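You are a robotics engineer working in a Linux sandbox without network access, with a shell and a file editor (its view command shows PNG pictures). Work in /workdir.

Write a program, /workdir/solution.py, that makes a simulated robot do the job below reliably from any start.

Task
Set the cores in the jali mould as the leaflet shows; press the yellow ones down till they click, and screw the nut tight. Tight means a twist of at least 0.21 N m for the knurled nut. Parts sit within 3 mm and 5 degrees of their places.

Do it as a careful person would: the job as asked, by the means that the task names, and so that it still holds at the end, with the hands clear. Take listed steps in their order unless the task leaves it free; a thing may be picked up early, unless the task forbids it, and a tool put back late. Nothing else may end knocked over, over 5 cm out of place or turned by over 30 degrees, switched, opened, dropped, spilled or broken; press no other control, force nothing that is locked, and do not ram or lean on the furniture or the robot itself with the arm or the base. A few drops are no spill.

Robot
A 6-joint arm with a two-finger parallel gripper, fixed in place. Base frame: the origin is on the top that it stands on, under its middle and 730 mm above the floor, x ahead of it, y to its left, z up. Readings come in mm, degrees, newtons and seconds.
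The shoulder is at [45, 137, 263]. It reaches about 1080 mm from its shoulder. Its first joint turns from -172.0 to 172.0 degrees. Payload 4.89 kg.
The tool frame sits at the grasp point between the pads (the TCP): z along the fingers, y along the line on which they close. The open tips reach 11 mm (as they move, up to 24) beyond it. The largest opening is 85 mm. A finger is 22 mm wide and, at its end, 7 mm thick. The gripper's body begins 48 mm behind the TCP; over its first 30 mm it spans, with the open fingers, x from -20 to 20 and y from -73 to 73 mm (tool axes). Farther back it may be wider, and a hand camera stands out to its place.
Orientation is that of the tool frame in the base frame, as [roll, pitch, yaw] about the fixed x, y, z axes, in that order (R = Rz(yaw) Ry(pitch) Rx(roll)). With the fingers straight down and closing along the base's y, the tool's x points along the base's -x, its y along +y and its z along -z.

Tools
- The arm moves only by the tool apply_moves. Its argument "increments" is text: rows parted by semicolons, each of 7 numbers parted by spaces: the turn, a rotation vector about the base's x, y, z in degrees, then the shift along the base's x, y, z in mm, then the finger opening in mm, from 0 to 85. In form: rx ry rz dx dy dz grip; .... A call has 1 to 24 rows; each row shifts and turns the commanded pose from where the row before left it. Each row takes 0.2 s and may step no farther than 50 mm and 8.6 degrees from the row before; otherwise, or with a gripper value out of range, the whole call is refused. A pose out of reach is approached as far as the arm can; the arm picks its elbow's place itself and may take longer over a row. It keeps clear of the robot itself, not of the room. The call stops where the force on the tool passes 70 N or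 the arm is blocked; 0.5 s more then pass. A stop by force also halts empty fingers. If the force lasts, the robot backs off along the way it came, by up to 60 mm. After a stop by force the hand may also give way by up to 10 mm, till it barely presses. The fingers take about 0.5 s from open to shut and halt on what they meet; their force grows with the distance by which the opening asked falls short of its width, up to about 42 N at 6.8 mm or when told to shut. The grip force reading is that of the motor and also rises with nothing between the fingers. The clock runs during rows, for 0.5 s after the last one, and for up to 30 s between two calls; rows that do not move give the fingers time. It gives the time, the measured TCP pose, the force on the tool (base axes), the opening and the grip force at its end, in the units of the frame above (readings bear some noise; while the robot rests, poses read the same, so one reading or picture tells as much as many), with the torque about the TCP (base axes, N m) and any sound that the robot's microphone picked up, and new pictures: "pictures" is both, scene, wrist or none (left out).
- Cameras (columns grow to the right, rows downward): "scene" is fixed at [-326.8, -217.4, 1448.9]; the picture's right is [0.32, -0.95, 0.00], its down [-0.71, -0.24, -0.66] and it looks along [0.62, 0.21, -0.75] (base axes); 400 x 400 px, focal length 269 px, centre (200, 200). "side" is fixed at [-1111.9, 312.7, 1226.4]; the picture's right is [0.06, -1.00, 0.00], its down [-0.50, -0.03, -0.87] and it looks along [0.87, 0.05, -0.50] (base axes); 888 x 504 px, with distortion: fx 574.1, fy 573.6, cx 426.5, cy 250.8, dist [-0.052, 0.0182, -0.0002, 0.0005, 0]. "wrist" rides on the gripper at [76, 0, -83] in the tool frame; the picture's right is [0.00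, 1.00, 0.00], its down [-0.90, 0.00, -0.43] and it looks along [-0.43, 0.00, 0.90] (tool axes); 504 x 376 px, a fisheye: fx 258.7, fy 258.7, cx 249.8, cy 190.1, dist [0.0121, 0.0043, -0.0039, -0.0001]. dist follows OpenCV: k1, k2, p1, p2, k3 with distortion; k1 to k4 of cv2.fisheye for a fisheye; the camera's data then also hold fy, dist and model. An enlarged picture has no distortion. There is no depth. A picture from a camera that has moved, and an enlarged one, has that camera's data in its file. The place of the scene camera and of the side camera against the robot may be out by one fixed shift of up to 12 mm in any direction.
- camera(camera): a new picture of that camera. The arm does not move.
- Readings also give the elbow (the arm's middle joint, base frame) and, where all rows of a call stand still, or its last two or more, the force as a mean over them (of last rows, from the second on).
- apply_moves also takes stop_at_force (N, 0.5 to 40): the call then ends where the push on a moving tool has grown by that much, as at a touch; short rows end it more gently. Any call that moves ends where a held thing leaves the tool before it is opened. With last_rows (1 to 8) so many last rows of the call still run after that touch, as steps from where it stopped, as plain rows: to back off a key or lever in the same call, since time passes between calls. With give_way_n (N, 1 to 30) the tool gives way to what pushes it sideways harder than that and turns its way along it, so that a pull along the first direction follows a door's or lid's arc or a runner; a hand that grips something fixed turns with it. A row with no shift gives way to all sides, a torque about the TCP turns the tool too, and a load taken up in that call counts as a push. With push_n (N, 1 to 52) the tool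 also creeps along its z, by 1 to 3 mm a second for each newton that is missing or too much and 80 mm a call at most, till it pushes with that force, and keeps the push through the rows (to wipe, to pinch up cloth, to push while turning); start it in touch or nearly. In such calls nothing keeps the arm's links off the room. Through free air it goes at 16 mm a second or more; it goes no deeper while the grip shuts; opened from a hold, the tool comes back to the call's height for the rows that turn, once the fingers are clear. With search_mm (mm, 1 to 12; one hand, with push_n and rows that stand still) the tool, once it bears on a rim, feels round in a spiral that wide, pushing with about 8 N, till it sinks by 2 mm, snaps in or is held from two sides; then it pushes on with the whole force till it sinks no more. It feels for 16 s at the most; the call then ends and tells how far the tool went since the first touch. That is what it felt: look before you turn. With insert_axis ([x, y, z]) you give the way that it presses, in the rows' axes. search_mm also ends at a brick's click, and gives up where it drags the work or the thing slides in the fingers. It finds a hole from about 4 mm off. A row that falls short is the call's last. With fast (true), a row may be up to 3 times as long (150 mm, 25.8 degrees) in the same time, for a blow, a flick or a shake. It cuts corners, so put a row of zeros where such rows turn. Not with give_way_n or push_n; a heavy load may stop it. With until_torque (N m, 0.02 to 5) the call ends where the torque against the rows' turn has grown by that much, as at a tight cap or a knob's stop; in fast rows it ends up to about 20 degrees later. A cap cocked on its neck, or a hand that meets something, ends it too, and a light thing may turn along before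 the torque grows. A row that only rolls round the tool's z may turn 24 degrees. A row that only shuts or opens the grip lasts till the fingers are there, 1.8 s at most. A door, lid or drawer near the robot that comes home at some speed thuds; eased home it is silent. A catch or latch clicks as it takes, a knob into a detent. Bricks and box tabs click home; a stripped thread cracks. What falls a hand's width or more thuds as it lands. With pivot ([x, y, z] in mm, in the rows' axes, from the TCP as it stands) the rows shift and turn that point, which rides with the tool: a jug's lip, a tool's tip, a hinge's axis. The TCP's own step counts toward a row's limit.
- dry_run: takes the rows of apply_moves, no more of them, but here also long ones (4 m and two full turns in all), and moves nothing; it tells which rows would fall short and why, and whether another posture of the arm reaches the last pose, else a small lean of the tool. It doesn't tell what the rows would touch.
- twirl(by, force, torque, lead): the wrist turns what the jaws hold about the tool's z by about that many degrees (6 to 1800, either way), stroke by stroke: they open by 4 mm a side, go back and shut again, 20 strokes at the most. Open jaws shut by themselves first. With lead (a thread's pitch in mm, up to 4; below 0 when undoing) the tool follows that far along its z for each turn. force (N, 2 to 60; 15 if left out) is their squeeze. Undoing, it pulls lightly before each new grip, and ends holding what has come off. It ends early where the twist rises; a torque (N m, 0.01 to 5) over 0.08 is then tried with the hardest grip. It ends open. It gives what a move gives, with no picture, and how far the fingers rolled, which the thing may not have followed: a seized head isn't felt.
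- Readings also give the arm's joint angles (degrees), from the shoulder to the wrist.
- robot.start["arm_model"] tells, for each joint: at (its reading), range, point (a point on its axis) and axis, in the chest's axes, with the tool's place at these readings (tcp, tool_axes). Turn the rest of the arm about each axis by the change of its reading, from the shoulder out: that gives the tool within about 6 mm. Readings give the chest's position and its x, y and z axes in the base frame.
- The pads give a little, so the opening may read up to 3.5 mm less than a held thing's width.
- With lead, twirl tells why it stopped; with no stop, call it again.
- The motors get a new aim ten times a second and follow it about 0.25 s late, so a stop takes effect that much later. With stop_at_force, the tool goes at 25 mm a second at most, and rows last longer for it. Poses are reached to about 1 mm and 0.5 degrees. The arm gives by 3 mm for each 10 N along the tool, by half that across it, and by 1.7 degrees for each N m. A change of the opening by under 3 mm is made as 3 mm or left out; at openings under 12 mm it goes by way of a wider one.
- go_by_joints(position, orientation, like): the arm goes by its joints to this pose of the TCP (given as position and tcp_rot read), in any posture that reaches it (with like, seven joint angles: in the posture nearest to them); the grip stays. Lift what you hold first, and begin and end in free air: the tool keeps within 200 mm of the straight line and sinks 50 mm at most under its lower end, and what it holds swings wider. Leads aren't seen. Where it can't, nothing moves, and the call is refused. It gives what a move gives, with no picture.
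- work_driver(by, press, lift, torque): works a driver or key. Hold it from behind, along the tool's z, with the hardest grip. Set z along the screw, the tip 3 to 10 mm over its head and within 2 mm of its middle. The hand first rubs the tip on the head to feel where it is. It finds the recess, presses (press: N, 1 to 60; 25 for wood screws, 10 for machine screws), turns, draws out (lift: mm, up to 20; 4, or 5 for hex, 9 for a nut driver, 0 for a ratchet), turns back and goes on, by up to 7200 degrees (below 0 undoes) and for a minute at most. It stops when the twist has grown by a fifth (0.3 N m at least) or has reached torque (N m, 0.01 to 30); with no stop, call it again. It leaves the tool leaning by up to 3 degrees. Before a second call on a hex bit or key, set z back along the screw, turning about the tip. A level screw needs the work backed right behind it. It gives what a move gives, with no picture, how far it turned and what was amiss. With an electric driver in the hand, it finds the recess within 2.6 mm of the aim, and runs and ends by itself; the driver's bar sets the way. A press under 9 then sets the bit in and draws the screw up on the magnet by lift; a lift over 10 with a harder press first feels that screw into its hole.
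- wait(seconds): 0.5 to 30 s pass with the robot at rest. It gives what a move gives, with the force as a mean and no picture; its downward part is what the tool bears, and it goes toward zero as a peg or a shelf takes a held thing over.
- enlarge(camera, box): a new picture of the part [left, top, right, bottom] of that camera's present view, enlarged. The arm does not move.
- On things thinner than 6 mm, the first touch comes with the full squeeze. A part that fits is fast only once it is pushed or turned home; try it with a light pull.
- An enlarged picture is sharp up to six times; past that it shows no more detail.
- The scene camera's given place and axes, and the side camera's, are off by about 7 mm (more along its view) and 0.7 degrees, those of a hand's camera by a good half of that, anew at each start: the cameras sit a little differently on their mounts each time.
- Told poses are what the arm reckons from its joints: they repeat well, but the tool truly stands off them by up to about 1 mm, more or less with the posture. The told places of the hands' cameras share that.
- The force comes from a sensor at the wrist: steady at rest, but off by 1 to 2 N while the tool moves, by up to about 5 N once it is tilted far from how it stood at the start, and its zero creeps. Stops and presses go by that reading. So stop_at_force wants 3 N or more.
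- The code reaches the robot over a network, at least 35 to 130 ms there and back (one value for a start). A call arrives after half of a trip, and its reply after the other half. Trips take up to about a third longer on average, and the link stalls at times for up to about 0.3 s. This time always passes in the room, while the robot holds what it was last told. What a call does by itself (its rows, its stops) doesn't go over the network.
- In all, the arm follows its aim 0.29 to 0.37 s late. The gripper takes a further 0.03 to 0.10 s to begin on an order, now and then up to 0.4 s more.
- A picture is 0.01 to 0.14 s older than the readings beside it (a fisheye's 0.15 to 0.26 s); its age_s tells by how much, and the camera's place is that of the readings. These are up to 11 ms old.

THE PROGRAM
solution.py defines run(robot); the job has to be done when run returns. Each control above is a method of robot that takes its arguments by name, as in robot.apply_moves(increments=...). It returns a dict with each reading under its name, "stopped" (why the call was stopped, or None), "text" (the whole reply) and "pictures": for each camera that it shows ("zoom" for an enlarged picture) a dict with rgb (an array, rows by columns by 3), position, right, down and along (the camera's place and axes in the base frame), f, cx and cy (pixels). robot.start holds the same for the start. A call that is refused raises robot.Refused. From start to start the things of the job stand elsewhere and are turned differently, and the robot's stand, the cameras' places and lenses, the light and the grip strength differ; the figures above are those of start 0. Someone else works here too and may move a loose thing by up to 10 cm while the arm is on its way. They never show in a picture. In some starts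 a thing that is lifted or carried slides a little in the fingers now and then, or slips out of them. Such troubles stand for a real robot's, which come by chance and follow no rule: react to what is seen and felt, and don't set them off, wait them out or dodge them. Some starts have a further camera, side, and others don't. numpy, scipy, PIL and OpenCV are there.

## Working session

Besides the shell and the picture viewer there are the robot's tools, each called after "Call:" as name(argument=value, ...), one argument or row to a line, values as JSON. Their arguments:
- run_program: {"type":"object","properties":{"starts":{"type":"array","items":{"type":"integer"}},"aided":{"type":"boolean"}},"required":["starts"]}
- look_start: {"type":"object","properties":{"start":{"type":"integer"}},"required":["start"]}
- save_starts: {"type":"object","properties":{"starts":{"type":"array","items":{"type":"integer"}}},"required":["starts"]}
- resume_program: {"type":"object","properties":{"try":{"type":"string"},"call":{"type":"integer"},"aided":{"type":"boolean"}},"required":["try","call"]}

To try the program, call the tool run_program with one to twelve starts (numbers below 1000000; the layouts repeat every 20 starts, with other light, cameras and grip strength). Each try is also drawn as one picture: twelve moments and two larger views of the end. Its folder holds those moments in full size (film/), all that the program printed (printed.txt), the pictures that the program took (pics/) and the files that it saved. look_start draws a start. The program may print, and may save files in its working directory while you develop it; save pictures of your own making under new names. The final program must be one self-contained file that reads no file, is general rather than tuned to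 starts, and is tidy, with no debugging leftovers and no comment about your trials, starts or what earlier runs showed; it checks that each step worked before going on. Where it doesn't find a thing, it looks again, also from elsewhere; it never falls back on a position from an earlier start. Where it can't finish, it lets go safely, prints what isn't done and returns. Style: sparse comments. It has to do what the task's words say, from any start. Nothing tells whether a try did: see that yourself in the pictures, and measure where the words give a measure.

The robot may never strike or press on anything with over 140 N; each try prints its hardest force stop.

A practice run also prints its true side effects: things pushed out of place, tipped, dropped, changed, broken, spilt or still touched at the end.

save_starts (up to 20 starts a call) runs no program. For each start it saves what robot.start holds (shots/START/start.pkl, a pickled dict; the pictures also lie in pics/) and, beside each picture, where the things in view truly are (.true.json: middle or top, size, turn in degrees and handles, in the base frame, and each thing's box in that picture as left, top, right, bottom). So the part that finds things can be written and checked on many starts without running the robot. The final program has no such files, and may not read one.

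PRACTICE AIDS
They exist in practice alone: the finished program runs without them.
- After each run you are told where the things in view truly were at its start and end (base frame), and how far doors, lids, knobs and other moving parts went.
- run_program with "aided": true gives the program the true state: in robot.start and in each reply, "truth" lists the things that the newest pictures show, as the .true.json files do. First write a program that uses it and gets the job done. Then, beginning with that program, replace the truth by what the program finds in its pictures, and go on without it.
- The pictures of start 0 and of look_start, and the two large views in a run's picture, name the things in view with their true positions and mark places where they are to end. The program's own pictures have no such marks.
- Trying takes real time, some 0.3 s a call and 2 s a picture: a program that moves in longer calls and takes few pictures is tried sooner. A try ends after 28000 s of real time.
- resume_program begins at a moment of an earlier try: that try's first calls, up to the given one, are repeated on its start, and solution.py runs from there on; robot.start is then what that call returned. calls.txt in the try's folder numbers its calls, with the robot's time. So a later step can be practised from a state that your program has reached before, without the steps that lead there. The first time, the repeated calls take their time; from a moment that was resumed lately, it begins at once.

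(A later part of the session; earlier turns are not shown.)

```bash
cd /workdir/dev; cat p7_plan.py; cat t25.py; cat d_log.py
```

```text
# ---------------------------------------------------------------- planning

HOVER, TRAVEL_HEIGHT, AMPLE = 70.0, 66.0, 10.0


@dataclass(frozen=True)
class Style:
    """How the hand comes in: its spare opening, least gap, steepest lean and level run at the end."""
    spare: int
    gap: float
    lean: float
    run_in: float = 0.0

    def way_out(self, tools):
        return -self.run_in * unit(tools[..., :3, 2] * [1, 1, 0])


ROOMY, CRAMPED, UNDERHAND = Style(16, 2, 66), Style(7, 0.3, 66), Style(9, 0.5, 80, 80)


@dataclass(eq=False)
class Grasp:
    """The tool's pose in a part's frame."""
    pose: np.ndarray
    width: int
    cost: float
    style: Style = ROOMY

    @property
    def opening(self):
        return self.width + self.style.spare


def axial_grasps(width, lowest, cost, steepest=90, step=15):
    """Grasps across a part's axis, with the pads' lowest corner at a given height on it."""
    out = []
    for tilt, shallow in itertools.product(range(-steepest, steepest + 1, 15), (0, 4.5)):
        R, a = turn(EY * -tilt) @ downward(0), np.radians(abs(tilt))
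        tip = [np.sign(tilt) * (19 * abs(tilt) / 90 - 11 - shallow + 11 * np.cos(a)), 0, lowest + 11 * np.sin(a)]
        if abs(tilt) > 20 or not shallow:
            out += [Grasp(flat(0, 0, azimuth) @ pose(R, tip - R[:, 2] * tip_reach(width)), width, cost + shallow)
                    for azimuth in range(0, 360, step)]
    return out


def body_grasps(width, cost):
    """Grasps of a round core by its body: from the knob's side, from the base's side, and end to end."""
    from_knob = axial_grasps(width, 12, cost)
    flip = pose(turn(EY * 180), EZ * BODY)
    return from_knob + [Grasp(flip @ g.pose, width, g.cost + 5) for g in from_knob]


def cross_grasps(place, axis, width, cost, depths=(5, 12)):
    """Grasps from all round a line on which the fingers close."""
    return [Grasp(pose(aligning(EY, axis) @ turn(EY * a) @ turn(EZ * flip), place) @ shift(EZ * (depth - tip_reach(width))),
                  width, cost + 3 * (depth < 8)) for a in range(0, 360, 15) for flip in (0, 180) for depth in depths]


def slab_grasps(y, width, wing):
    """Grasps of a petal or fan by its body: across its flanks, and from top to base beside the knob."""
    return ([g for z in (10, 20, 30) for g in cross_grasps((0, y, z), EY, width, 12)]
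            + [g for x in (-wing, wing) for g in cross_grasps((x, 0, BODY / 2), EZ, 40, 18)])


GRASPS = {CENTRE: body_grasps(48, 0) + axial_grasps(26, BODY + 2, 4) + cross_grasps((0, 0, 26), EZ, 52, 8, (-3, 5)),
          NUT: axial_grasps(29, 3.5, 0, 60, 30) + cross_grasps((0, 0, 8), EZ, 16, 12, (0, 7))
          + [g for a in range(0, 180, 30) for g in cross_grasps((0, 0, 10.5), bearing(a), 29, 8, (4, 9))],
          ROUND: axial_grasps(14, BODY + 2, 0, 0) + axial_grasps(14, BODY + 2, 20) + body_grasps(24, 8)
          + cross_grasps((0, 0, 29), EZ, 58, 15, (1, 5)),
          PETAL: axial_grasps(14, BODY + 2, 0) + slab_grasps(0, 42, 26),
          FAN: axial_grasps(14, BODY + 2, 0) + slab_grasps(2, 28, 23)}


@lru_cache(None)
def stage_rests(kind, moves):
    """How a part is laid down if it is to be seated in so many moves: upright, on its side or upside down."""
    rolls = range(0, 360, kind.period or 15) if moves == 3 else [0]
    rests = [T @ flat(0, 0, roll) for T in kind.rests if round(T[2, 2]) == min(1, 3 - moves) for roll in rolls]
    return np.reshape(rests, (-1, 4, 4))


def awkwardness(tools):
    lean = angle_between(tools[..., :3, 2], -EZ)
    return lean, 0.1 * lean + lean ** 2 / 250 + 60 * np.abs(tools[..., 2, 1])


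def laying_costs(kind, grasps, moves, steepest):
    """For each of some like grasps and each rest: how awkward it is to lay the part down so."""
    tools = stage_rests(kind, moves) @ np.array([g.pose for g in grasps])[:, None]
    balls = np.r_[hand_spheres(grasps[0].width), hand_spheres(grasps[0].opening)]
    low = (tools[..., 2, :3] @ balls[:, :3].T - balls[:, 3]).min(-1) + tools[..., 2, 3]
    lean, costs = awkwardness(tools)
    return np.where((low >= 1.8) & (lean < steepest), costs, np.inf)


def clearances(tools, opening, solids, load=None):
    """For each tool pose: the gap between robot or load and the solids, and their height over the table."""
    balls = hand_spheres(opening)
    if load is not None:
        balls = np.r_[balls, np.c_[load, np.zeros(len(load))]]
    P, radii = [balls[:, :3] @ tools[:, :3, :3].transpose(0, 2, 1) + tools[:, None, :3, 3]], [balls[:, 3]]
    joints = joints_at(tools)
    for a, b, radius, count in arm_at(np.nan_to_num(joints))[1]:
        P.append(a[:, None] + (b - a)[:, None] * np.linspace(0, 1, count)[:, None])
        radii.append(np.full(count, radius))
    P = np.concatenate(P, 1)
    radii = np.broadcast_to(np.concatenate(radii), P.shape[:2])
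    gaps = np.full(radii.shape, AMPLE)
    for T, s in solids:
        away = P - apply(T, s.middle)
        near = np.einsum('...i,...i', away, away) < (s.radius + radii + AMPLE) ** 2
        if near.any():
            gaps[near] = np.minimum(gaps[near], s.distance(apply(inv(T), P[near])) - radii[near])
    return np.where(joint_room(joints) > 0, gaps.min(1), -99), (P[..., 2] - radii).min(1)


@dataclass
class Move:
    """Where a part goes next: onto seat number `seat`, or onto the table if that is None."""
    cost: float
    goal: np.ndarray
    seat: int
    grasp: Grasp


class Planner:
    def __init__(self, scene, arm):
        self.scene, self.arm, self.failed = scene, arm, []

    def costs(self, tools, width, style, solids):
        """How awkward it is to come down to each tool pose; infinite where it cannot be done."""
        joints, (lean, awkward) = joints_at(tools), awkwardness(tools)
        room, way_out = joint_room(joints), style.way_out(tools)
        crowding, out = np.zeros(len(tools)), np.full(len(tools), np.inf)
        ok = np.flatnonzero((room > 0) & (lean < style.lean))
        stages = [(0, 0), (1, HOVER), (1, 20), (1, 45)] + [(s, 0) for s in (0.15, 0.35, 0.6, 1) if style.run_in]
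        for share, height in stages:
            if len(ok):
                there = raised(tools[ok], height)
                there[:, :3, 3] += share * way_out[ok]
                gap, low = clearances(there, width + style.spare, solids)
                crowding[ok] = np.maximum(3 * (AMPLE - gap), crowding[ok])
                ok = ok[(gap >= style.gap) & (low >= min(style.gap, 1.8))]
        turning = np.abs(joints - joints_at(self.arm.aim)) @ [0.03, 0.03, 0.03, 0.03, 0.03, 0.04]
        out[ok] = (crowding + awkward + 1.2 * np.maximum(15 - room, 0) + np.nan_to_num(turning))[ok]
        return out

    def grasps(self, part, moves, style):
        """The feasible grasps of a part with their costs, most promising first."""
        out = []
        for width, group in itertools.groupby(GRASPS[part.kind], lambda g: g.width):
            group = list(group)
            laying = laying_costs(part.kind, group, moves, 5 if moves == 1 else style.lean).min(1, initial=np.inf)
            tools, costs = part.pose @ np.array([g.pose for g in group]), laying.copy()
            ok = np.flatnonzero(np.isfinite(laying))
            costs[ok] = self.costs(tools[ok], width, style, self.scene.obstacles(part))
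            ok = np.flatnonzero(np.isfinite(costs))
            free = clearances(tools[ok], width, [])[1] >= min(style.gap, 1.8)
            for height in (0,) if style.run_in else (0, 10, 25):
                free &= clearances(raised(tools[ok], height), width + style.spare, part.solids)[0] > 0.3
            for k in ok[free]:
                poor_view = 1 - unit(apply(tools[k], [81, 0, -100]) + EZ * HOVER - part.middle)[2]
                failures = sum(within(tools[k], T, 12, 25) for T in self.failed)
                cost = costs[k] + group[k].cost + 15 * poor_view + 40 * failures
                out.append((cost + laying[k], replace(group[k], cost=cost, style=style)))
        return [grasp for _, grasp in sorted(out, key=lambda g: g[0])]

    def spots(self, part):
        """Free places on the table within easy reach, nearest first."""
        table = Convex([(*p[:2], z) for p in self.scene.table_points for z in (-99, 99)])
        P = np.mgrid[-900:901:20, -900:901:20, 3:4].reshape(3, -1).T.astype(float)
        P = P[(np.abs(norm((P - SHOULDER)[:, :2]) - 570) < 210) & (table.distance(P) < -part.kind.radius / 2)]
        gaps = np.min([distance_to(self.scene.obstacles(part), P + EZ * z) for z in (0, 20)], 0) - part.kind.radius
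        costs = 0.02 * norm(P - part.middle) + 0.01 * norm(P - self.scene.mould[:3, 3]) + 0.3 * np.maximum(45 - gaps, 0)
        out = []
        for k in np.argsort(costs):
            if gaps[k] > 12 and len(out) < 10 and all(norm(P[k] - other) > 50 for _, other in out):
                out.append((costs[k], P[k]))
        return out

    def puts(self, part, grasp, moves, spots):
        """The three best places for a part in this grasp if it is to be seated in so many moves."""
        kind, steepest = part.kind, 12 if moves == 1 else grasp.style.lean
        if moves == 1:
            seats = {k: self.scene.seat(kind, k) for k in self.scene.free_seats(kind)}
            goals = [(0.03 * norm(seat.middle - part.middle), seat.pose @ flat(0, 0, yaw), k)
                     for k, seat in seats.items() for yaw in range(0, 360, kind.period or 15)]
        else:
            laying = laying_costs(kind, [grasp], moves, steepest)[0]
            rests = [flat(0, 0, yaw) @ stage_rests(kind, moves)[k]
                     for k in np.argsort(laying)[:2] if np.isfinite(laying[k]) for yaw in range(0, 360, 20)]
            goals = [(cost, shift((spot - apply(T, kind.middle)) * [1, 1, 0]) @ T, None) for cost, spot in spots for T in rests]
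        tools = np.reshape([T for _, T, _ in goals], (-1, 4, 4)) @ grasp.pose
        costs = self.costs(tools, grasp.width, replace(ROOMY, lean=steepest), self.scene.obstacles(part))
        costs += [grasp.cost + goal[0] for goal in goals]
        return [Move(costs[k], *goals[k][1:], grasp) for k in np.argsort(costs)[:3] if np.isfinite(costs[k])]

    def best_of(self, options, part, moves):
        """The cheapest option from which the further moves can be made, or None."""
        with self.scene.without(part):
            for move in sorted(options, key=lambda m: m.cost)[:4]:
                if moves == 1 or self.pick(Part(part.kind, move.goal), moves - 1, ROOMY, 2):
                    return move
        return None

    def pick(self, part, moves, style, enough=6):
        """The best first of so many moves that seat a part, or None."""
        grasps, options = self.grasps(part, moves, style), []
        spots = self.spots(part) if grasps and moves > 1 else []
        for grasp in grasps[:40]:
            if len(options) < enough:
                options += self.puts(part, grasp, moves, spots)[:1]
        return self.best_of(options, part, moves)

    def fewest_moves(self, kind):
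        return 1 if kind is self.scene.due() else 2

    def first_grasp(self, parts):
        for style, moves, part in itertools.product((ROOMY, CRAMPED, UNDERHAND), (1, 2, 3, 4), parts):
            move = self.pick(part, moves, style) if moves >= self.fewest_moves(part.kind) else None
            if move:
                return part, move.grasp
        return None

    def next_grasp(self):
        """The part to take now and how: one that fell into the mould, one that is due, or one in their way."""
        scene = self.scene
        parts = [p for p in scene.loose if scene.in_mould(p)] or [p for p in scene.loose if p.kind is scene.due()]
        parts.sort(key=lambda p: norm(p.middle - self.arm.aim[:3, 3]))
        choice = self.first_grasp(parts)
        for part, other in itertools.product(parts, scene.loose):
            if not choice and other not in parts and norm(other.middle - part.middle) < 200:
                with scene.without(other):
                    helps = self.first_grasp([part])
                choice = helps and self.first_grasp([other])
        if not choice:
            raise Trouble('no %s can be taken' % (parts[0].kind if parts else scene.due()).name)
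        return choice

    def destination(self, part, grasp):
        for moves in range(self.fewest_moves(part.kind), 5):
            move = self.best_of(self.puts(part, grasp, moves, self.spots(part)), part, moves)
            if move:
                return move
        raise Trouble('there is no place for the %s' % part.kind.name)

    def route(self, goal, opening, load=None):
        """Tool poses from here to the goal: up, across by the joints, and down."""
        start, solids = self.arm.aim, self.scene.obstacles()
        for level, pull in itertools.product((0, 150, 180, 220, 280, 360, 450), (0, 0.8, -0.8)):
            A, B = (shift((EZ - pull * bearing(heading(T[:3, 3] - SHOULDER))) * max(0, level - T[2, 3])) @ T
                    for T in (start, goal))
            joints = joints_at(np.array([A, B]))
            if np.isnan(joints).any():
                continue
            across = arm_at(np.linspace(*joints, 61))[0]
            distance = norm(np.diff(across[:, :3, 3], axis=0)).max() * 60
            angle = max(apart(a, b)[1] for a, b in zip(across[::6], across[6::6])) * 10
            count = int(max(distance / 42, angle / 7.5)) + 1
            path = np.array([*(blend(start, A, s) for s in np.linspace(0, 1, 20)), *across,
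                             *(blend(B, goal, s) for s in np.linspace(0, 1, 20))])
            gap, low = clearances(path, opening, solids, load)
            for end in (0, -1):
                leeway = 0.2 * norm(path[:, :3, 3] - path[end, :3, 3]) - 1
                gap = gap + np.maximum(AMPLE - max(gap[end], -9) - leeway, 0)
                low = low + np.maximum(TRAVEL_HEIGHT - low[end] - leeway, 0)
            if gap.min() > AMPLE - 1 and low[20:81].min() > TRAVEL_HEIGHT - 1:
                steps = arm_at(np.linspace(*joints, count + 1))[0][1:-1]
                return [A] * bool(level > start[2, 3]) + [*steps, B] + [goal] * bool(level > goal[2, 3])
        raise Trouble('no clear way for the arm')

    def viewpoint(self, eye, target, distance, ray=None):
        """A handy tool pose from which the camera sees the target, along a ray if one is given."""
        axes = [downward(yaw, lean, heading(target - SHOULDER)) for yaw in range(0, 360, 30)
                for lean in ((0, 20, -20, 40, -40) if ray is None else (0,))]
        if ray is not None:
            axes = [aligning(R @ [-0.25, 0, 1], ray) @ R for R in axes]
        tools = np.array([eye.facing(target, distance, R, -0.25) for R in axes])
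        costs = self.costs(tools, 85 - ROOMY.spare, replace(ROOMY, gap=9), self.scene.obstacles())
        costs[clearances(tools, 85, [])[1] < TRAVEL_HEIGHT] = np.inf
        if np.isinf(costs.min()):
            raise Trouble('no place to look from')
        return tools[costs.argmin()]
from dbg import *
import time
S=load(['p1_geom','p2_models','p3_vision','p4_arm','p5_find','p6_scene','p7_plan'])
K={k.name:k for k in S.LEAFLET_ORDER}
def scene(s):
    M,L,P=pickle.load(open(f'lay{s}.pkl','rb')); sc=S.Scene(); sc.mould=M; sc.leaflet=L; sc.loose=[S.Part(K[n],T) for n,T in P]
    sc.table_points=[*S.apply(M,S.MOULD.plate.corners),*(p.middle for p in sc.loose)]
    return sc
class A: pass
def planner(sc):
    arm=A(); arm.aim=S.pose(S.downward(S.heading(sc.mould[:3,3])),sc.mould[:3,3]+[0,0,250]); return S.Planner(sc,arm)
def one(pl,out):
    sc,arm=pl.scene,pl.arm
    p,g=pl.next_grasp(); G=p.pose@g.pose; h=S.shift(g.style.way_out(G))@S.raised(G,70)
    pl.route(h,g.opening); arm.aim=h; sc.loose.remove(p); held=S.Part(p.kind,h@S.inv(g.pose),True)
    m=pl.destination(held,g); G2=m.goal@g.pose
    h=S.raised(G2,70 if m.seat is None else max(74,(74 if p.kind in (S.CENTRE,S.NUT) else 24)+14)-m.goal[2,3])
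    pl.route(h,g.width,S.apply(S.inv(g.pose),p.kind.skin)); arm.aim=S.raised(G2,70)
    if m.seat is not None: sc.seated[p.kind,m.seat]=sc.seat(p.kind,m.seat); out.append(p.kind.name[0].upper()+('' if g.style is S.ROOMY else '!%d'%g.style.spare))
    else: sc.loose.append(S.Part(p.kind,m.goal)); out.append('%s(%d,%d,w%d%s)'%(p.kind.name[0],S.angle_between(G[:3,2],-S.EZ).round(),S.angle_between(G2[:3,2],-S.EZ).round(),g.width,'' if g.style is S.ROOMY else '!%d'%g.style.spare))
    return m
if __name__=='__main__':
  if sys.argv[1]=='rests':
    for kind in S.LEAFLET_ORDER:
      for rest in kind.rests:
        for xy in ((750,-150),(950,-330),(250,-300),(130,-74),(100,-190)):
          sc=scene(0); sc.loose=[S.Part(kind,S.flat(*xy,37)@rest)]
          for k in S.LEAFLET_ORDER[:S.LEAFLET_ORDER.index(kind)]:
              for i in range(len(k.seats)): sc.seated[k,i]=sc.seat(k,i)
          pl=planner(sc); out=[]; t=time.time()
          try:
              for _ in range(6):
                  if one(pl,out).seat is not None: break
          except S.Trouble as e: out.append('FAIL '+str(e))
          print(kind.name,rest[2,:3].round(),xy,round(time.time()-t,1),' '.join(out),flush=True)
  else:
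   for s in map(int,sys.argv[1:]):
    sc=scene(s); pl=planner(sc); t=time.time(); out=[]
    try:
        while sc.due() and len(out)<50: one(pl,out)
    except S.Trouble as e: out.append('FAIL '+str(e))
    print(s,round(time.time()-t),'s',len(out),' '.join(o for o in out if len(o)>1 and 'y(4' not in o and 'y(3' not in o),flush=True)


# ---- practice only
import pickle, time, traceback
np.set_printoptions(precision=2, suppress=True, linewidth=200)
_job, _views, _lines = [], [], []
def note(*a):
    def f(x):
        if isinstance(x, (float, np.floating)): return '%.2f' % x
        if isinstance(x, tuple): return '(' + ' '.join(map(f, x)) + ')'
        return str(x)
    _lines.append('%6.1f v%d ' % (_job[0].arm.reply['t'], len(_views)) + ' '.join(map(f, a)))
_view = Eye.view
def _logged(self, picture):
    v = _view(self, picture); j = _job[0]; sc = j.scene
    _views.append(dict(jpg=cv2.imencode('.png', v.rgb.astype(np.uint8))[1] if False else None, name=picture.get('file'), f=v.f, centre=v.centre, tool=v.tool, mount=self.mount, width=self.arm.width,
        fisheye=v.fisheye, tint=self.table_tint.copy(), mould=sc.mould, leaflet=sc.leaflet, loose=[(p.kind.name, p.pose, p.quality, p.blur, p.astray) for p in sc.loose],
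        seated=[(k.name, i) for k, i in sc.seated], held=j.kind and j.grasp.pose is not None and (j.kind.name, j.grasp.pose), t=self.arm.reply['t']))
    return v
Eye.view = _logged
_read = Arm.read
def _lread(self, reply):
    _read(self, reply)
    if _job and hasattr(_job[0], 'arm') and (reply.get('heard') or (reply.get('stopped') and TOUCH not in reply['stopped'])):
        note('  REPLY', reply.get('heard'), '|', reply.get('stopped'), '|', self.tool[:3, 3], self.width)
Arm.read = _lread
_init = Job.__init__
def _jinit(self, robot): _job.append(self); _init(self, robot)
Job.__init__ = _jinit
_run = run
def run(robot):
    t0 = time.process_time()
    try:
        _run(robot)
    except Exception:
        _lines.append(traceback.format_exc()); print(traceback.format_exc()[-600:])
    finally:
        open('notes.txt', 'w').write('\n'.join(_lines) + '\n'); pickle.dump(_views, open('views.pkl', 'wb'))
        print('seated', len(_job[0].scene.seated), 't', _job[0].arm.reply['t'], 'cpu', round(time.process_time() - t0), 'troubles', sum('TROUBLE' in l for l in _lines))
```

```bash
cd /workdir/dev; cat p8_job.py
```

```text
# ---------------------------------------------------------------- the job

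STIFFNESS = 2.65
PITCH, TIGHT = 1.25, 0.3
PATIENCE = 12


class Job:
    def __init__(self, robot):
        self.robot, self.arm, self.scene = robot, Arm(robot), Scene()
        self.eye, self.planner = Eye(self.arm), Planner(self.scene, self.arm)
        self.kind = self.grasp = None
        self.tight = self.inspected = False

    # -------- moving

    @property
    def held(self):
        return Part(self.kind, self.arm.tool @ inv(self.grasp.pose), True)

    def holding(self):
        return bool(self.kind) and self.arm.width > self.grasp.width / 2

    def go(self, path, step, **options):
        """Goes through the poses. Returns whether it stopped at a touch."""
        stopped = self.arm.move(path, step, **options)
        if self.kind and not self.holding():
            raise Trouble('the %s slipped out' % self.kind.name)
        if stopped and TOUCH not in stopped:
            raise Trouble(stopped)
        return bool(stopped)

    def glide(self, path, step=20, settle=3):
        self.go(path, step, settle=settle)
        if not within(self.arm.tool, self.arm.aim, 1.5, 1):
            self.arm.aim = self.arm.tool

    def creep(self, goal, step, force):
        return self.go([goal], step, stop_at_force=force)

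    def rise(self, height=HOVER):
        self.glide([raised(self.arm.aim, max(0, height))])

    def travel(self, goal, opening=85):
        if self.kind:
            path = self.planner.route(goal, self.grasp.width, apply(inv(self.grasp.pose), self.kind.skin))
        else:
            path = self.planner.route(goal, max(opening, round(self.arm.width)))
            self.arm.opening = opening
        self.glide(path, 45)

    def open_hand(self):
        self.kind = None
        self.arm.set_opening(self.grasp.opening - 2 * (self.grasp.style is ROOMY), 2)

    # -------- finding the mould

    def covers(self):
        return [s for part in self.scene.parts() + ([self.held] if self.kind else []) for s in part.solids]

    def scan_poses(self):
        here = raised(self.arm.aim, max(0, 400 - self.arm.aim[2, 3]))
        out = heading(here[:3, 3] - SHOULDER)
        return ([pose(downward(out + yaw), here[:3, 3]) for yaw in (0, 110, -110)]
                + [pose(downward(out + a), SHOULDER + 400 * bearing(out + a) + EZ * 170) for a in (-50, 50, -100, 100)])

    def sight_mould(self, view):
        scene = self.scene
        yaw = 42 if scene.mould is None else heading(scene.mould[:3, 0])
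        fits = []
        for T in mould_guesses(view, yaw + np.arange(-42, 48, 6), scene.seated)[:3]:
            covers = [s for kind, k in scene.seated for s in Part(kind, T @ kind.seats[k]).solids]
            covers += self.held.solids if self.kind else []
            fits.append(fit_pose([view], MOULD, fit_pose([view], MOULD, T, 10, RESTING, covers)[0], 4, FREE, covers))
        T, quality, _ = max(fits, key=lambda f: f[1])
        note('sighted', quality, T[:3, 3])
        return flat(*T[:2, 3], heading(T[:3, 0])) if quality > 0.45 else None

    def find_mould(self, view):
        mould = self.sight_mould(view)
        self.rise(370 - self.arm.aim[2, 3])
        for tool in self.scan_poses():
            if mould is None:
                with suppress(Trouble):
                    self.travel(tool)
                    mould = self.sight_mould(self.eye.wide())
        if mould is None:
            raise Trouble('the mould was not found')
        self.scene.set_mould(mould)

    def circle_mould(self, stations, wide=None):
        """Enlarged views of the mould from stations (yaw, lean, distance) that can be reached."""
        middle, views = self.scene.mould[:3, 3], []
        out = heading(middle - SHOULDER)
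        for yaw, lean, distance in stations:
            with suppress(Trouble):
                self.travel(self.eye.facing(middle, distance, downward(out + yaw, lean, out), -0.2))
                views.append(self.eye.zoom(apply(self.scene.mould, MOULD.plate.corners)))
                if wide is not None:
                    wide.append(self.eye.wide())
        if not views:
            raise Trouble('the mould is out of reach')
        return views

    def find_leaflet(self, views):
        fits = [fit_pose(views, LEAFLET, T, 30, RESTING) for T in leaflet_guesses(views, self.scene.mould)[:5]]
        T, quality, seen = max(fits, key=lambda f: f[1])
        note('leaflet', quality, seen, T[:3, 3])
        if quality > 0.7 and seen > 200:
            self.scene.leaflet = T

    def survey(self):
        scene, eye, wide = self.scene, self.eye, []
        self.find_mould(eye.wide())
        close = self.circle_mould([(yaw, 0, 470) for yaw in (-150, -60, 30, 120)], wide)
        scene.mould = eye.calibrate(close, fit_pose(close, MOULD, scene.mould, 15, RESTING)[0], wide)
        self.find_leaflet(wide)
        if scene.leaflet is None:
            close += self.circle_mould([(yaw, 0, 520) for yaw in (75, -15, -105)], wide)
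            self.find_leaflet(wide)
        close += self.circle_mould([(95, 25, 300), (-15, 25, 300), (-125, 0, 240)])
        scene.mould = eye.calibrate(close, scene.mould, wide)
        note('mould', scene.mould[:3, 3], heading(scene.mould[:3, 0]), fit_pose(close, MOULD, scene.mould, 1, RESTING)[1], len(close))
        if len(close) < 3 or fit_pose(close, MOULD, scene.mould, 1, RESTING)[1] < 0.6:
            raise Trouble('the mould cannot be made out')
        eye.table_tint[:] = table_tint(wide, scene.mould)
        scene.notice(wide)
        self.locate()
        scene.table_points = [*apply(scene.mould, MOULD.plate.corners), *(p.middle for p in scene.loose)]

    def check_mould(self, view):
        """Measures the mould anew if it is not where it was."""
        scene = self.scene
        T, quality, seen = fit_pose([view], MOULD, scene.mould, 3, RESTING, self.covers())
        note('mouldcheck', quality, seen, apart(T, scene.mould))
        if seen > 100 and (quality < 0.45 or not within(T, scene.mould, 3, 1.5)):
            self.rise(370 - self.arm.aim[2, 3])
            self.find_mould(self.eye.wide())
            views = self.circle_mould([(-100, 0, 330), (0, 0, 330), (100, 0, 330)])
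            covers = self.covers() if not self.kind else [
                *self.covers(), *(s for v in views for s in Part(self.kind, v.tool @ inv(self.grasp.pose)).solids)]
            scene.set_mould(fit_pose(views, MOULD, scene.mould, 10, RESTING, covers)[0])
            raise Trouble('the mould has moved')

    # -------- finding parts

    def notice(self, view):
        return self.scene.notice([view], self.held.solids if self.kind else ())

    def views_around(self, place, half, slants=(33, 52)):
        """Up to four enlarged views of a place from different sides."""
        views, out = [], heading(place - SHOULDER)
        rays = [unit(bearing(out + a + 45 * k) * np.tan(np.radians(slant)) - EZ)
                for k, slant in enumerate((*slants, *slants[::-1])) for a in (0, 90, 180, 270)]
        for ray in rays:
            eye = place - 2.4 * half * ray
            blocked = any(s.hides(apply(inv(T), [place]), apply(inv(T), eye))[0] for T, s in self.scene.fixtures())
            if len(views) < 4 and not blocked:
                with suppress(Trouble):
                    self.travel(self.planner.viewpoint(self.eye, place, 2.4 * half, ray))
                    views.append(self.eye.zoom(place + 0.8 * half * unit(NEIGHBOURS), 0))
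        if len(views) < 2:
            raise Trouble('a place cannot be seen from two sides')
        return views

    def study(self, place, half=95, hints=(), slants=(33, 52)):
        place = np.array([*place[:2], 30])
        views = self.views_around(place, half, slants)
        note('study', place, half, len(views))
        self.scene.make_out(views, place, half, hints)
        note('studied', [(p.kind.name, p.middle.round(1), p.pose[:3, 2].round(2), round(float(p.quality), 2)) for p in self.scene.loose if p.astray])

    def look_over(self, place, visited):
        """Looks at a place from above, and more closely at what may be a missing part."""
        scene = self.scene
        self.travel(self.planner.viewpoint(self.eye, place, 360))
        unexplained = self.notice(self.eye.wide())
        for kinds, spot in sorted(unexplained, key=lambda u: norm(u[1] - place))[:4]:
            if set(kinds) & set(scene.missing()) and all(norm(spot - other) > 50 for other in visited):
                visited.append(spot)
                if norm(spot - place) > 150:
                    self.look_over(spot, [p for p in visited if p is not spot] + [place])
                else:
                    self.study(spot)

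    def locate(self):
        """Searches, first where a part was lost, till every part is accounted for."""
        scene, middle, visited = self.scene, self.scene.mould[:3, 3], []
        near, out = scene.lost_at, heading(middle - SHOULDER)
        searches = []
        if near is not None:
            near = near * [1, 1, 0]
            searches += [partial(self.look_over, near, visited), partial(self.study, near, 150, (), (50, 33)),
                         partial(self.look_over, middle, visited), partial(self.study, middle, 150)]
        searches += [partial(self.look_over, middle + reach * bearing(out + a), visited)
                     for reach in (330, 560) for a in (0, -45, 45, 90, 135, 180, -135, -90)]
        for search in searches:
            if scene.missing():
                with suppress(Trouble):
                    search()
        scene.lost_at = None

    def examine(self, part):
        """Looks closely at a loose part. Returns it as it lies now, or None if it is not as it seemed."""
        scene = self.scene
        self.notice(self.eye.wide())
        if part not in scene.loose:
            return None
        view, covers = self.eye.zoom(part.corners, 12), scene.solids(part)
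        if colouring([view], part, covers)[0] < 0.4 or (part.astray and self.still_there(view, part)):
            return part
        scene.forget(part)
        ground = view.eye + (part.middle - view.eye) * view.eye[2] / (view.eye - part.middle)[2]
        kinds = next(kinds for kinds in LOOK_ALIKES if part.kind in kinds)
        found = scene.admit([view], [part] * (not part.astray) + resting_guesses(view, kinds, ground, covers), 0.72)
        if not found:
            self.study(part.middle, hints=[part])
        return found

    def still_there(self, view, part):
        covers = self.scene.solids(part)
        seen = fit_part([view], part, 3, covers)
        note('there', seen.quality, colouring([view], part, covers), norm(view.project(seen.corners) - view.project(part.corners)).max() * seen.blur)
        return colouring([view], part, covers)[0] < 0.4 or (
            seen.quality > 0.4 and norm(view.project(seen.corners) - view.project(part.corners)).max() * seen.blur < 3)

    # -------- taking a part

    def take(self):
        scene, fresh = self.scene, None
        for _ in range(8):
            if scene.lost_at is not None or all(p.kind is not scene.due() for p in scene.loose):
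                self.locate()
            part, grasp = self.planner.next_grasp()
            tool = part.pose @ grasp.pose
            hover = shift(grasp.style.way_out(tool)) @ raised(tool, HOVER)
            if part is fresh and within(hover, self.arm.aim, 15, 20):
                return self.lift(part, grasp)
            self.travel(hover, grasp.opening)
            fresh = self.examine(part)
            note('examined', part.kind.name, part.middle, fresh and (fresh.middle, fresh.quality), grasp.width, grasp.style.spare)
        raise Trouble('no %s can be made out' % scene.due().name)

    def lift(self, part, grasp):
        arm, tool = self.arm, part.pose @ grasp.pose
        way_out = shift(grasp.style.way_out(tool))
        self.grasp, arm.opening = grasp, grasp.opening
        self.glide([way_out @ raised(tool, HOVER - 10)], settle=0)
        try:
            if self.creep(way_out @ tool, 5, 6) or (grasp.style.run_in and self.creep(tool, 5, 6)):
                raise Trouble('the fingers touched something on the way to a %s' % part.kind.name)
            self.grip(part)
            if part.astray and self.creep(raised(arm.aim, 4 if grasp.style.run_in else 30), 4, 18):
                raise Trouble('the %s is stuck' % part.kind.name)
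        except Trouble:
            self.planner.failed.append(tool)
            self.scene.lost_at = part.middle
            self.open_hand()
            raise
        finally:
            if grasp.style.run_in:
                self.go([raised(arm.aim, 2), way_out @ raised(arm.aim, 2)], 8)
        self.rise(tool[2, 3] + HOVER - arm.aim[2, 3])

    def grip(self, part):
        """Closes the fingers on a part and measures how it lies in them."""
        arm, grasp, tool = self.arm, self.grasp, part.pose @ self.grasp.pose
        arm.move([], settle=1)
        if not self.still_there(self.eye.zoom(part.corners, 12), part):
            raise Trouble('the %s has moved' % part.kind.name)
        arm.set_opening(0, 2)
        note('gripped', arm.width, grasp.width, arm.tool[:3, 3] - tool[:3, 3], arm.force)
        if not -4 < arm.width - grasp.width < 2.5:
            raise Trouble('the fingers did not close on the %s' % part.kind.name)
        view = self.eye.zoom(part.corners, 10)
        centred = replace(part, pose=shift(tool[:3, 1] * dot(tool[:3, 1], (view.tool - tool)[:3, 3])) @ part.pose)
        seen = centred if part.astray else fit_part([view], centred, 3, self.scene.solids(part))
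        note('shut', seen.quality, (seen.pose - centred.pose)[:3, 3], turn_of(inv(centred.pose) @ seen.pose))
        self.scene.loose.remove(part)
        self.kind = part.kind
        self.grasp = replace(grasp, pose=inv((seen if seen.quality > 0.6 else centred).pose) @ view.tool)

    def check_grip(self):
        """Measures how the part lies in the fingers. Returns whether it has slid."""
        part, covers = self.held, self.scene.solids()
        view = self.eye.zoom(part.corners, 14)
        x, y, z = view.tool[:3, :3].T
        spin = part.pose[:3, 2] * bool(self.kind.period)
        sliding = np.array([[*x, 0, 0, 0], [*y, 0, 0, 0], [*z, 0, 0, 0], [0, 0, 0, *y], [0, 0, 0, *spin]])
        pad = view.tool @ shift(EZ * (tip_reach(self.grasp.width) - 6))
        best = fit_part([view], part, 4, covers, sliding)
        for tilts, freedom in (((0, -12, 12), sliding), ((0, -25, 25, -45, 45), FREE)):
            if best.quality < 0.75:
                guesses = [raised(pad @ pose(turn(EY * tilt)) @ inv(pad) @ part.pose, -drop)
                           for drop in (0, 5, 10) for tilt in tilts]
                fits = [fit_part([view], replace(part, pose=T), 5, covers, freedom) for T in guesses]
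                best = max([best, *fits], key=lambda p: p.quality - 0.05 * (p is not best))
        if best.quality < 0.45:
            raise Trouble('the %s cannot be made out in the fingers' % self.kind.name)

        # One view tells the distance poorly, and parts slide along the fingers rather than across them.
        ray = unit(best.middle - view.eye)
        seen = shift(-ray * np.clip(dot(best.middle - part.middle, x) / dot(ray, x), -2.5, 2.5)) @ best.pose
        slid = norm(apply(seen, self.kind.corners) - part.corners).max() > 1.3
        note('grip', self.kind.name, best.quality, slid, view.tool[:3, :3].T @ (apply(seen, self.kind.middle) - part.middle), turn_of(inv(part.pose) @ seen))
        if slid:
            self.grasp = replace(self.grasp, pose=inv(seen) @ view.tool)
        return slid

    # -------- putting it down

    def entry(self):
        return STUD_TOP if self.kind in (CENTRE, NUT) else PIN_TOP

    def deliver(self):
        move = self.planner.destination(self.held, self.grasp)
        height = HOVER if move.seat is None else max(HOVER + FLOOR, self.entry() + 14) - move.goal[2, 3]
        self.travel(raised(move.goal @ self.grasp.pose, height))
        self.check_grip()
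        view = self.eye.wide()
        if move.seat is not None:
            self.check_mould(view)
        self.notice(view)
        tool = move.goal @ self.grasp.pose
        free = np.isfinite(self.planner.costs(tool[None], self.grasp.width, replace(CRAMPED, lean=85), self.scene.obstacles()))
        taken = distance_to([s for p in self.scene.loose for s in p.solids], apply(move.goal, self.kind.skin)).min() < 5
        if taken or not free or not within(raised(tool, height), self.arm.aim, 25, 15):
            raise Trouble('the %s cannot go where it was meant to' % self.kind.name)
        self.glide([raised(tool, height - 5)], settle=0)
        if move.seat is None:
            self.stand(move.goal)
        else:
            self.seat(move)

    def touch_down(self, tool):
        if not self.creep(raised(tool, 12), 5, 6):
            self.creep(raised(tool, -8), 1.5, 3)
        self.go([], 1, settle=1)

    def stand(self, goal):
        self.touch_down(goal @ self.grasp.pose)
        if self.held.pose[2, 3] - goal[2, 3] > 3:
            self.check_grip()
        part = self.held
        height = part.pose[2, 3] - goal[2, 3]
        note('stood', height, self.arm.force)
        if height > 5:
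            raise Trouble('the %s met something above the table' % self.kind.name)
        self.open_hand()
        self.scene.loose.append(Part(part.kind, shift([*(part.pose - goal)[:2, 3], 0]) @ goal))
        self.rise()

    def put_away(self):
        """Lays the held part on a free place on the table, however it lies in the fingers."""
        part = self.held
        for _, spot in self.planner.spots(part):
            swing = pose(turn(EZ * (heading(spot - SHOULDER) - heading(part.middle - SHOULDER))))
            turned = replace(part, pose=swing @ part.pose)
            tool = shift([*(spot - turned.middle)[:2], -turned.corners[:, 2].min()]) @ swing @ self.arm.tool
            if np.isfinite(self.planner.costs(tool[None], self.grasp.width, replace(CRAMPED, lean=85), self.scene.obstacles())):
                self.travel(raised(tool, HOVER + 20))
                self.touch_down(tool)
                self.open_hand()
                self.scene.lost_at = spot
                return self.rise(HOVER + 20)
        raise Trouble('there is no place to lay the %s' % self.kind.name)

    def seat(self, move):
        kind = self.kind
        self.insert(move.goal)
        if kind is ROUND:
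            self.press()
        self.open_hand()
        part = self.scene.seated[kind, move.seat] = self.scene.seat(kind, move.seat)
        if kind is not NUT:
            self.rise()
            self.confirm((kind, move.seat), self.eye.zoom(part.corners, 10))

    def insert(self, goal):
        """Slides the held part down its pins, feeling for them where it catches."""
        arm, allowance = self.arm, {NUT: 11, ROUND: 4}.get(self.kind, 2.5)

        def is_down():
            touched = self.creep(raised(arm.aim, goal[2, 3] - self.held.pose[2, 3] - 5), 2, 5)
            self.go([], 1, settle=2)
            if self.held.pose[2, 3] - goal[2, 3] > allowance:
                self.check_grip()
            note('insert', touched, self.held.pose[2, 3] - goal[2, 3], (self.held.pose - goal)[:2, 3], arm.force)
            return touched and self.held.pose[2, 3] - goal[2, 3] < allowance

        for _ in range(4):
            above = raised(goal @ self.grasp.pose, self.entry() + 9 - goal[2, 3])
            if arm.aim[2, 3] < above[2, 3]:
                self.rise(above[2, 3] - arm.aim[2, 3])
            touched = self.creep(above, 5, 6)
            self.go([], 1, settle=1)
            if self.check_grip():
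                continue
            if touched:
                raise Trouble('the %s met something above its seat' % self.kind.name)
            if norm((arm.tool - above)[:2, 3]) > 0.9:
                arm.aim = arm.tool
                self.glide([above], settle=1)
            grasp = self.grasp
            if is_down():
                return
            if self.grasp is grasp:
                self.check_mould(self.eye.wide())
                arm.feel(8, 2)
                if is_down():
                    return
        raise Trouble('the %s does not go down' % self.kind.name)

    def press(self):
        arm, start = self.arm, self.arm.aim
        arm.clicked = False
        for force in (18, 26, 34):
            if not arm.clicked:
                self.go([raised(start, -force / STIFFNESS)], 2, settle=2)
                note('press', arm.force, arm.tool[2, 3] - start[2, 3], arm.clicked)
        self.go([raised(start, min(0, arm.tool[2, 3] - start[2, 3]) - 0.3)], 3, settle=1)
        if not arm.clicked:
            raise Trouble('the yellow core did not click')

    def confirm(self, seat, view):
        """Keeps a part on the list of the seated ones only if it is seen to be down."""
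        scene, part = self.scene, self.scene.seated[seat]

        def sits(views):
            seen = fit_part(views, part, 3, scene.solids(part))
            off, tilt = norm(seen.middle - part.middle), angle_between(seen.pose[:3, 2], EZ)
            note('seated', part.kind.name, seen.quality, seen.middle - part.middle, tilt)
            return seen.quality > 0.4 and off < 2.8 and tilt < 4.5

        if not sits([view]):
            views = self.views_around(part.middle, 95, (25, 40))
            if not sits(views):
                del scene.seated[seat]
                scene.lost_at = part.middle
                scene.make_out(views, part.middle, 95, [part])
                raise Trouble('a %s is not down' % part.kind.name)

    # -------- the nut

    def nut_gap(self):
        """How far the nut on the stud is above its seat."""
        scene, nut = self.scene, self.scene.seated[NUT, 0]
        view = self.eye.zoom(apply(raised(nut.pose, 4), NUT.corners), 14)
        fits = [fit_part([view], replace(nut, pose=nut.pose @ flat(0, 0, yaw, gap)), 3, ())
                for gap in (0, 4, 8) for yaw in (0, 15)]
        seen = max(fits, key=lambda p: p.quality)
        ray = (seen.middle - view.eye) * [1, 1, 0]
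        gap = view.eye[2] + (seen.middle - view.eye)[2] * dot(nut.middle - view.eye, ray) / dot(ray, ray) - nut.middle[2]
        note('nut', seen.quality, seen.middle - nut.middle, gap)
        if seen.quality < 0.4 or norm((seen.middle - nut.middle)[:2]) > 4:
            if colouring([view], replace(nut, pose=raised(nut.pose, 4)), ())[1] < 0.5:
                del scene.seated[NUT, 0]
                scene.lost_at = nut.middle
            raise Trouble('the nut is not seen on the stud')
        return (seen.middle - nut.middle)[2]

    def at_nut(self, gap):
        place = self.scene.seated[NUT, 0].pose[:3, 3] + EZ * (max(gap, 0) + 5 + tip_reach(29))
        return pose(downward(heading(-self.arm.aim[:3, 0])), place)

    def screw(self):
        arm = self.arm
        if not within(self.at_nut(7), arm.aim, 12, 15):
            self.travel(raised(self.at_nut(7), 40), 45)
        gap = self.nut_gap()
        for _ in range(8):
            arm.opening = 45
            if self.creep(self.at_nut(gap), 5, 8):
                raise Trouble('the fingers touched something at the nut')
            stiff = arm.twirl(1800, torque=TIGHT, lead=PITCH)
            gap = self.nut_gap()
            if stiff and gap > 3:
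                arm.twirl(-720, lead=-PITCH)
                arm.set_opening(45, 2)
                gap = self.nut_gap()
            elif stiff and self.tighten():
                self.tight = True
                return self.rise()
        raise Trouble('the nut does not get tight')

    def tighten(self):
        """Turns the nut on with the hardest grip. Returns whether the wrist felt it to be tight."""
        arm, tool, twists = self.arm, self.at_nut(0), []
        arm.opening = 45
        self.glide([tool], settle=2)
        zero = arm.reply['torque'][2]
        arm.set_opening(0, 2)
        for k in range(1, 16):
            self.go([tool @ flat(0, 0, 1.2 * k)], 5, settle=1)
            twists.append(arm.reply['torque'][2] - zero)
            if len(twists) >= 4 and np.mean(twists[-4:]) > TIGHT + 0.05:
                break
        note('tighten', np.array(twists), arm.width)
        arm.set_opening(45, 2)
        return np.convolve(twists, np.full(4, 0.25), 'valid').max() > TIGHT - 0.02

    # -------- the whole

    def inspect(self):
        scene = self.scene
        self.travel(self.planner.viewpoint(self.eye, scene.mould[:3, 3], 330))
        view = self.eye.zoom(apply(raised(scene.mould, 20), MOULD.plate.corners))
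        for seat in [seat for seat in scene.seated if seat[0] not in (CENTRE, NUT)]:
            self.confirm(seat, view)
        self.inspected = True

    def step(self):
        if not self.scene.table_points:
            self.survey()
        elif (NUT, 0) in self.scene.seated and not self.tight:
            self.screw()
        elif self.kind:
            self.deliver()
        elif self.scene.due():
            self.take()
        else:
            self.inspect()

    def recover(self, afresh):
        """Gets the hand clear after a failed step; with `afresh` a held part is laid down."""
        arm = self.arm
        if self.holding():
            self.rise(HOVER + 20 - self.held.corners[:, 2].min())
            if afresh:
                self.put_away()
            return
        if self.kind:
            self.scene.lost_at, self.kind = arm.tool[:3, 3], None
        arm.set_opening(max(arm.opening, arm.width + 7, 20), 2)
        self.rise(2 * HOVER - arm.tool[2, 3])

    def work(self):
        """Returns the last trouble if the job had to be given up."""
        setbacks, most, last = 0, 0, None
        while not self.inspected and setbacks < PATIENCE:
            try:
                self.step()
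                setbacks += 0.3
            except (Trouble, self.robot.Refused) as trouble:
                note('TROUBLE', trouble, self.arm.tool[:3, 3], self.arm.width)
                setbacks, last = setbacks + 1, trouble
                self.troubles_in_hand = self.troubles_in_hand + 1 if self.holding() else 0
                with suppress(Trouble, self.robot.Refused):
                    self.recover(self.troubles_in_hand > 2)
            if len(self.scene.seated) > most:
                setbacks, most = 0, len(self.scene.seated)
        return last

    troubles_in_hand = 0

    def left_to_do(self):
        jobs = ['seat %d x %s' % (len(self.scene.free_seats(k)), k.name) for k in LEAFLET_ORDER if self.scene.free_seats(k)]
        return jobs + ['tighten the nut'] * (not self.tight) + ['inspect the mould']


def run(robot):
    job = Job(robot)
    trouble = job.work()
    if not job.inspected:
        with suppress(Trouble, robot.Refused):
            job.recover(True)
        print('Not done: %s. Last trouble: %s' % (', '.join(job.left_to_do()), trouble))
```

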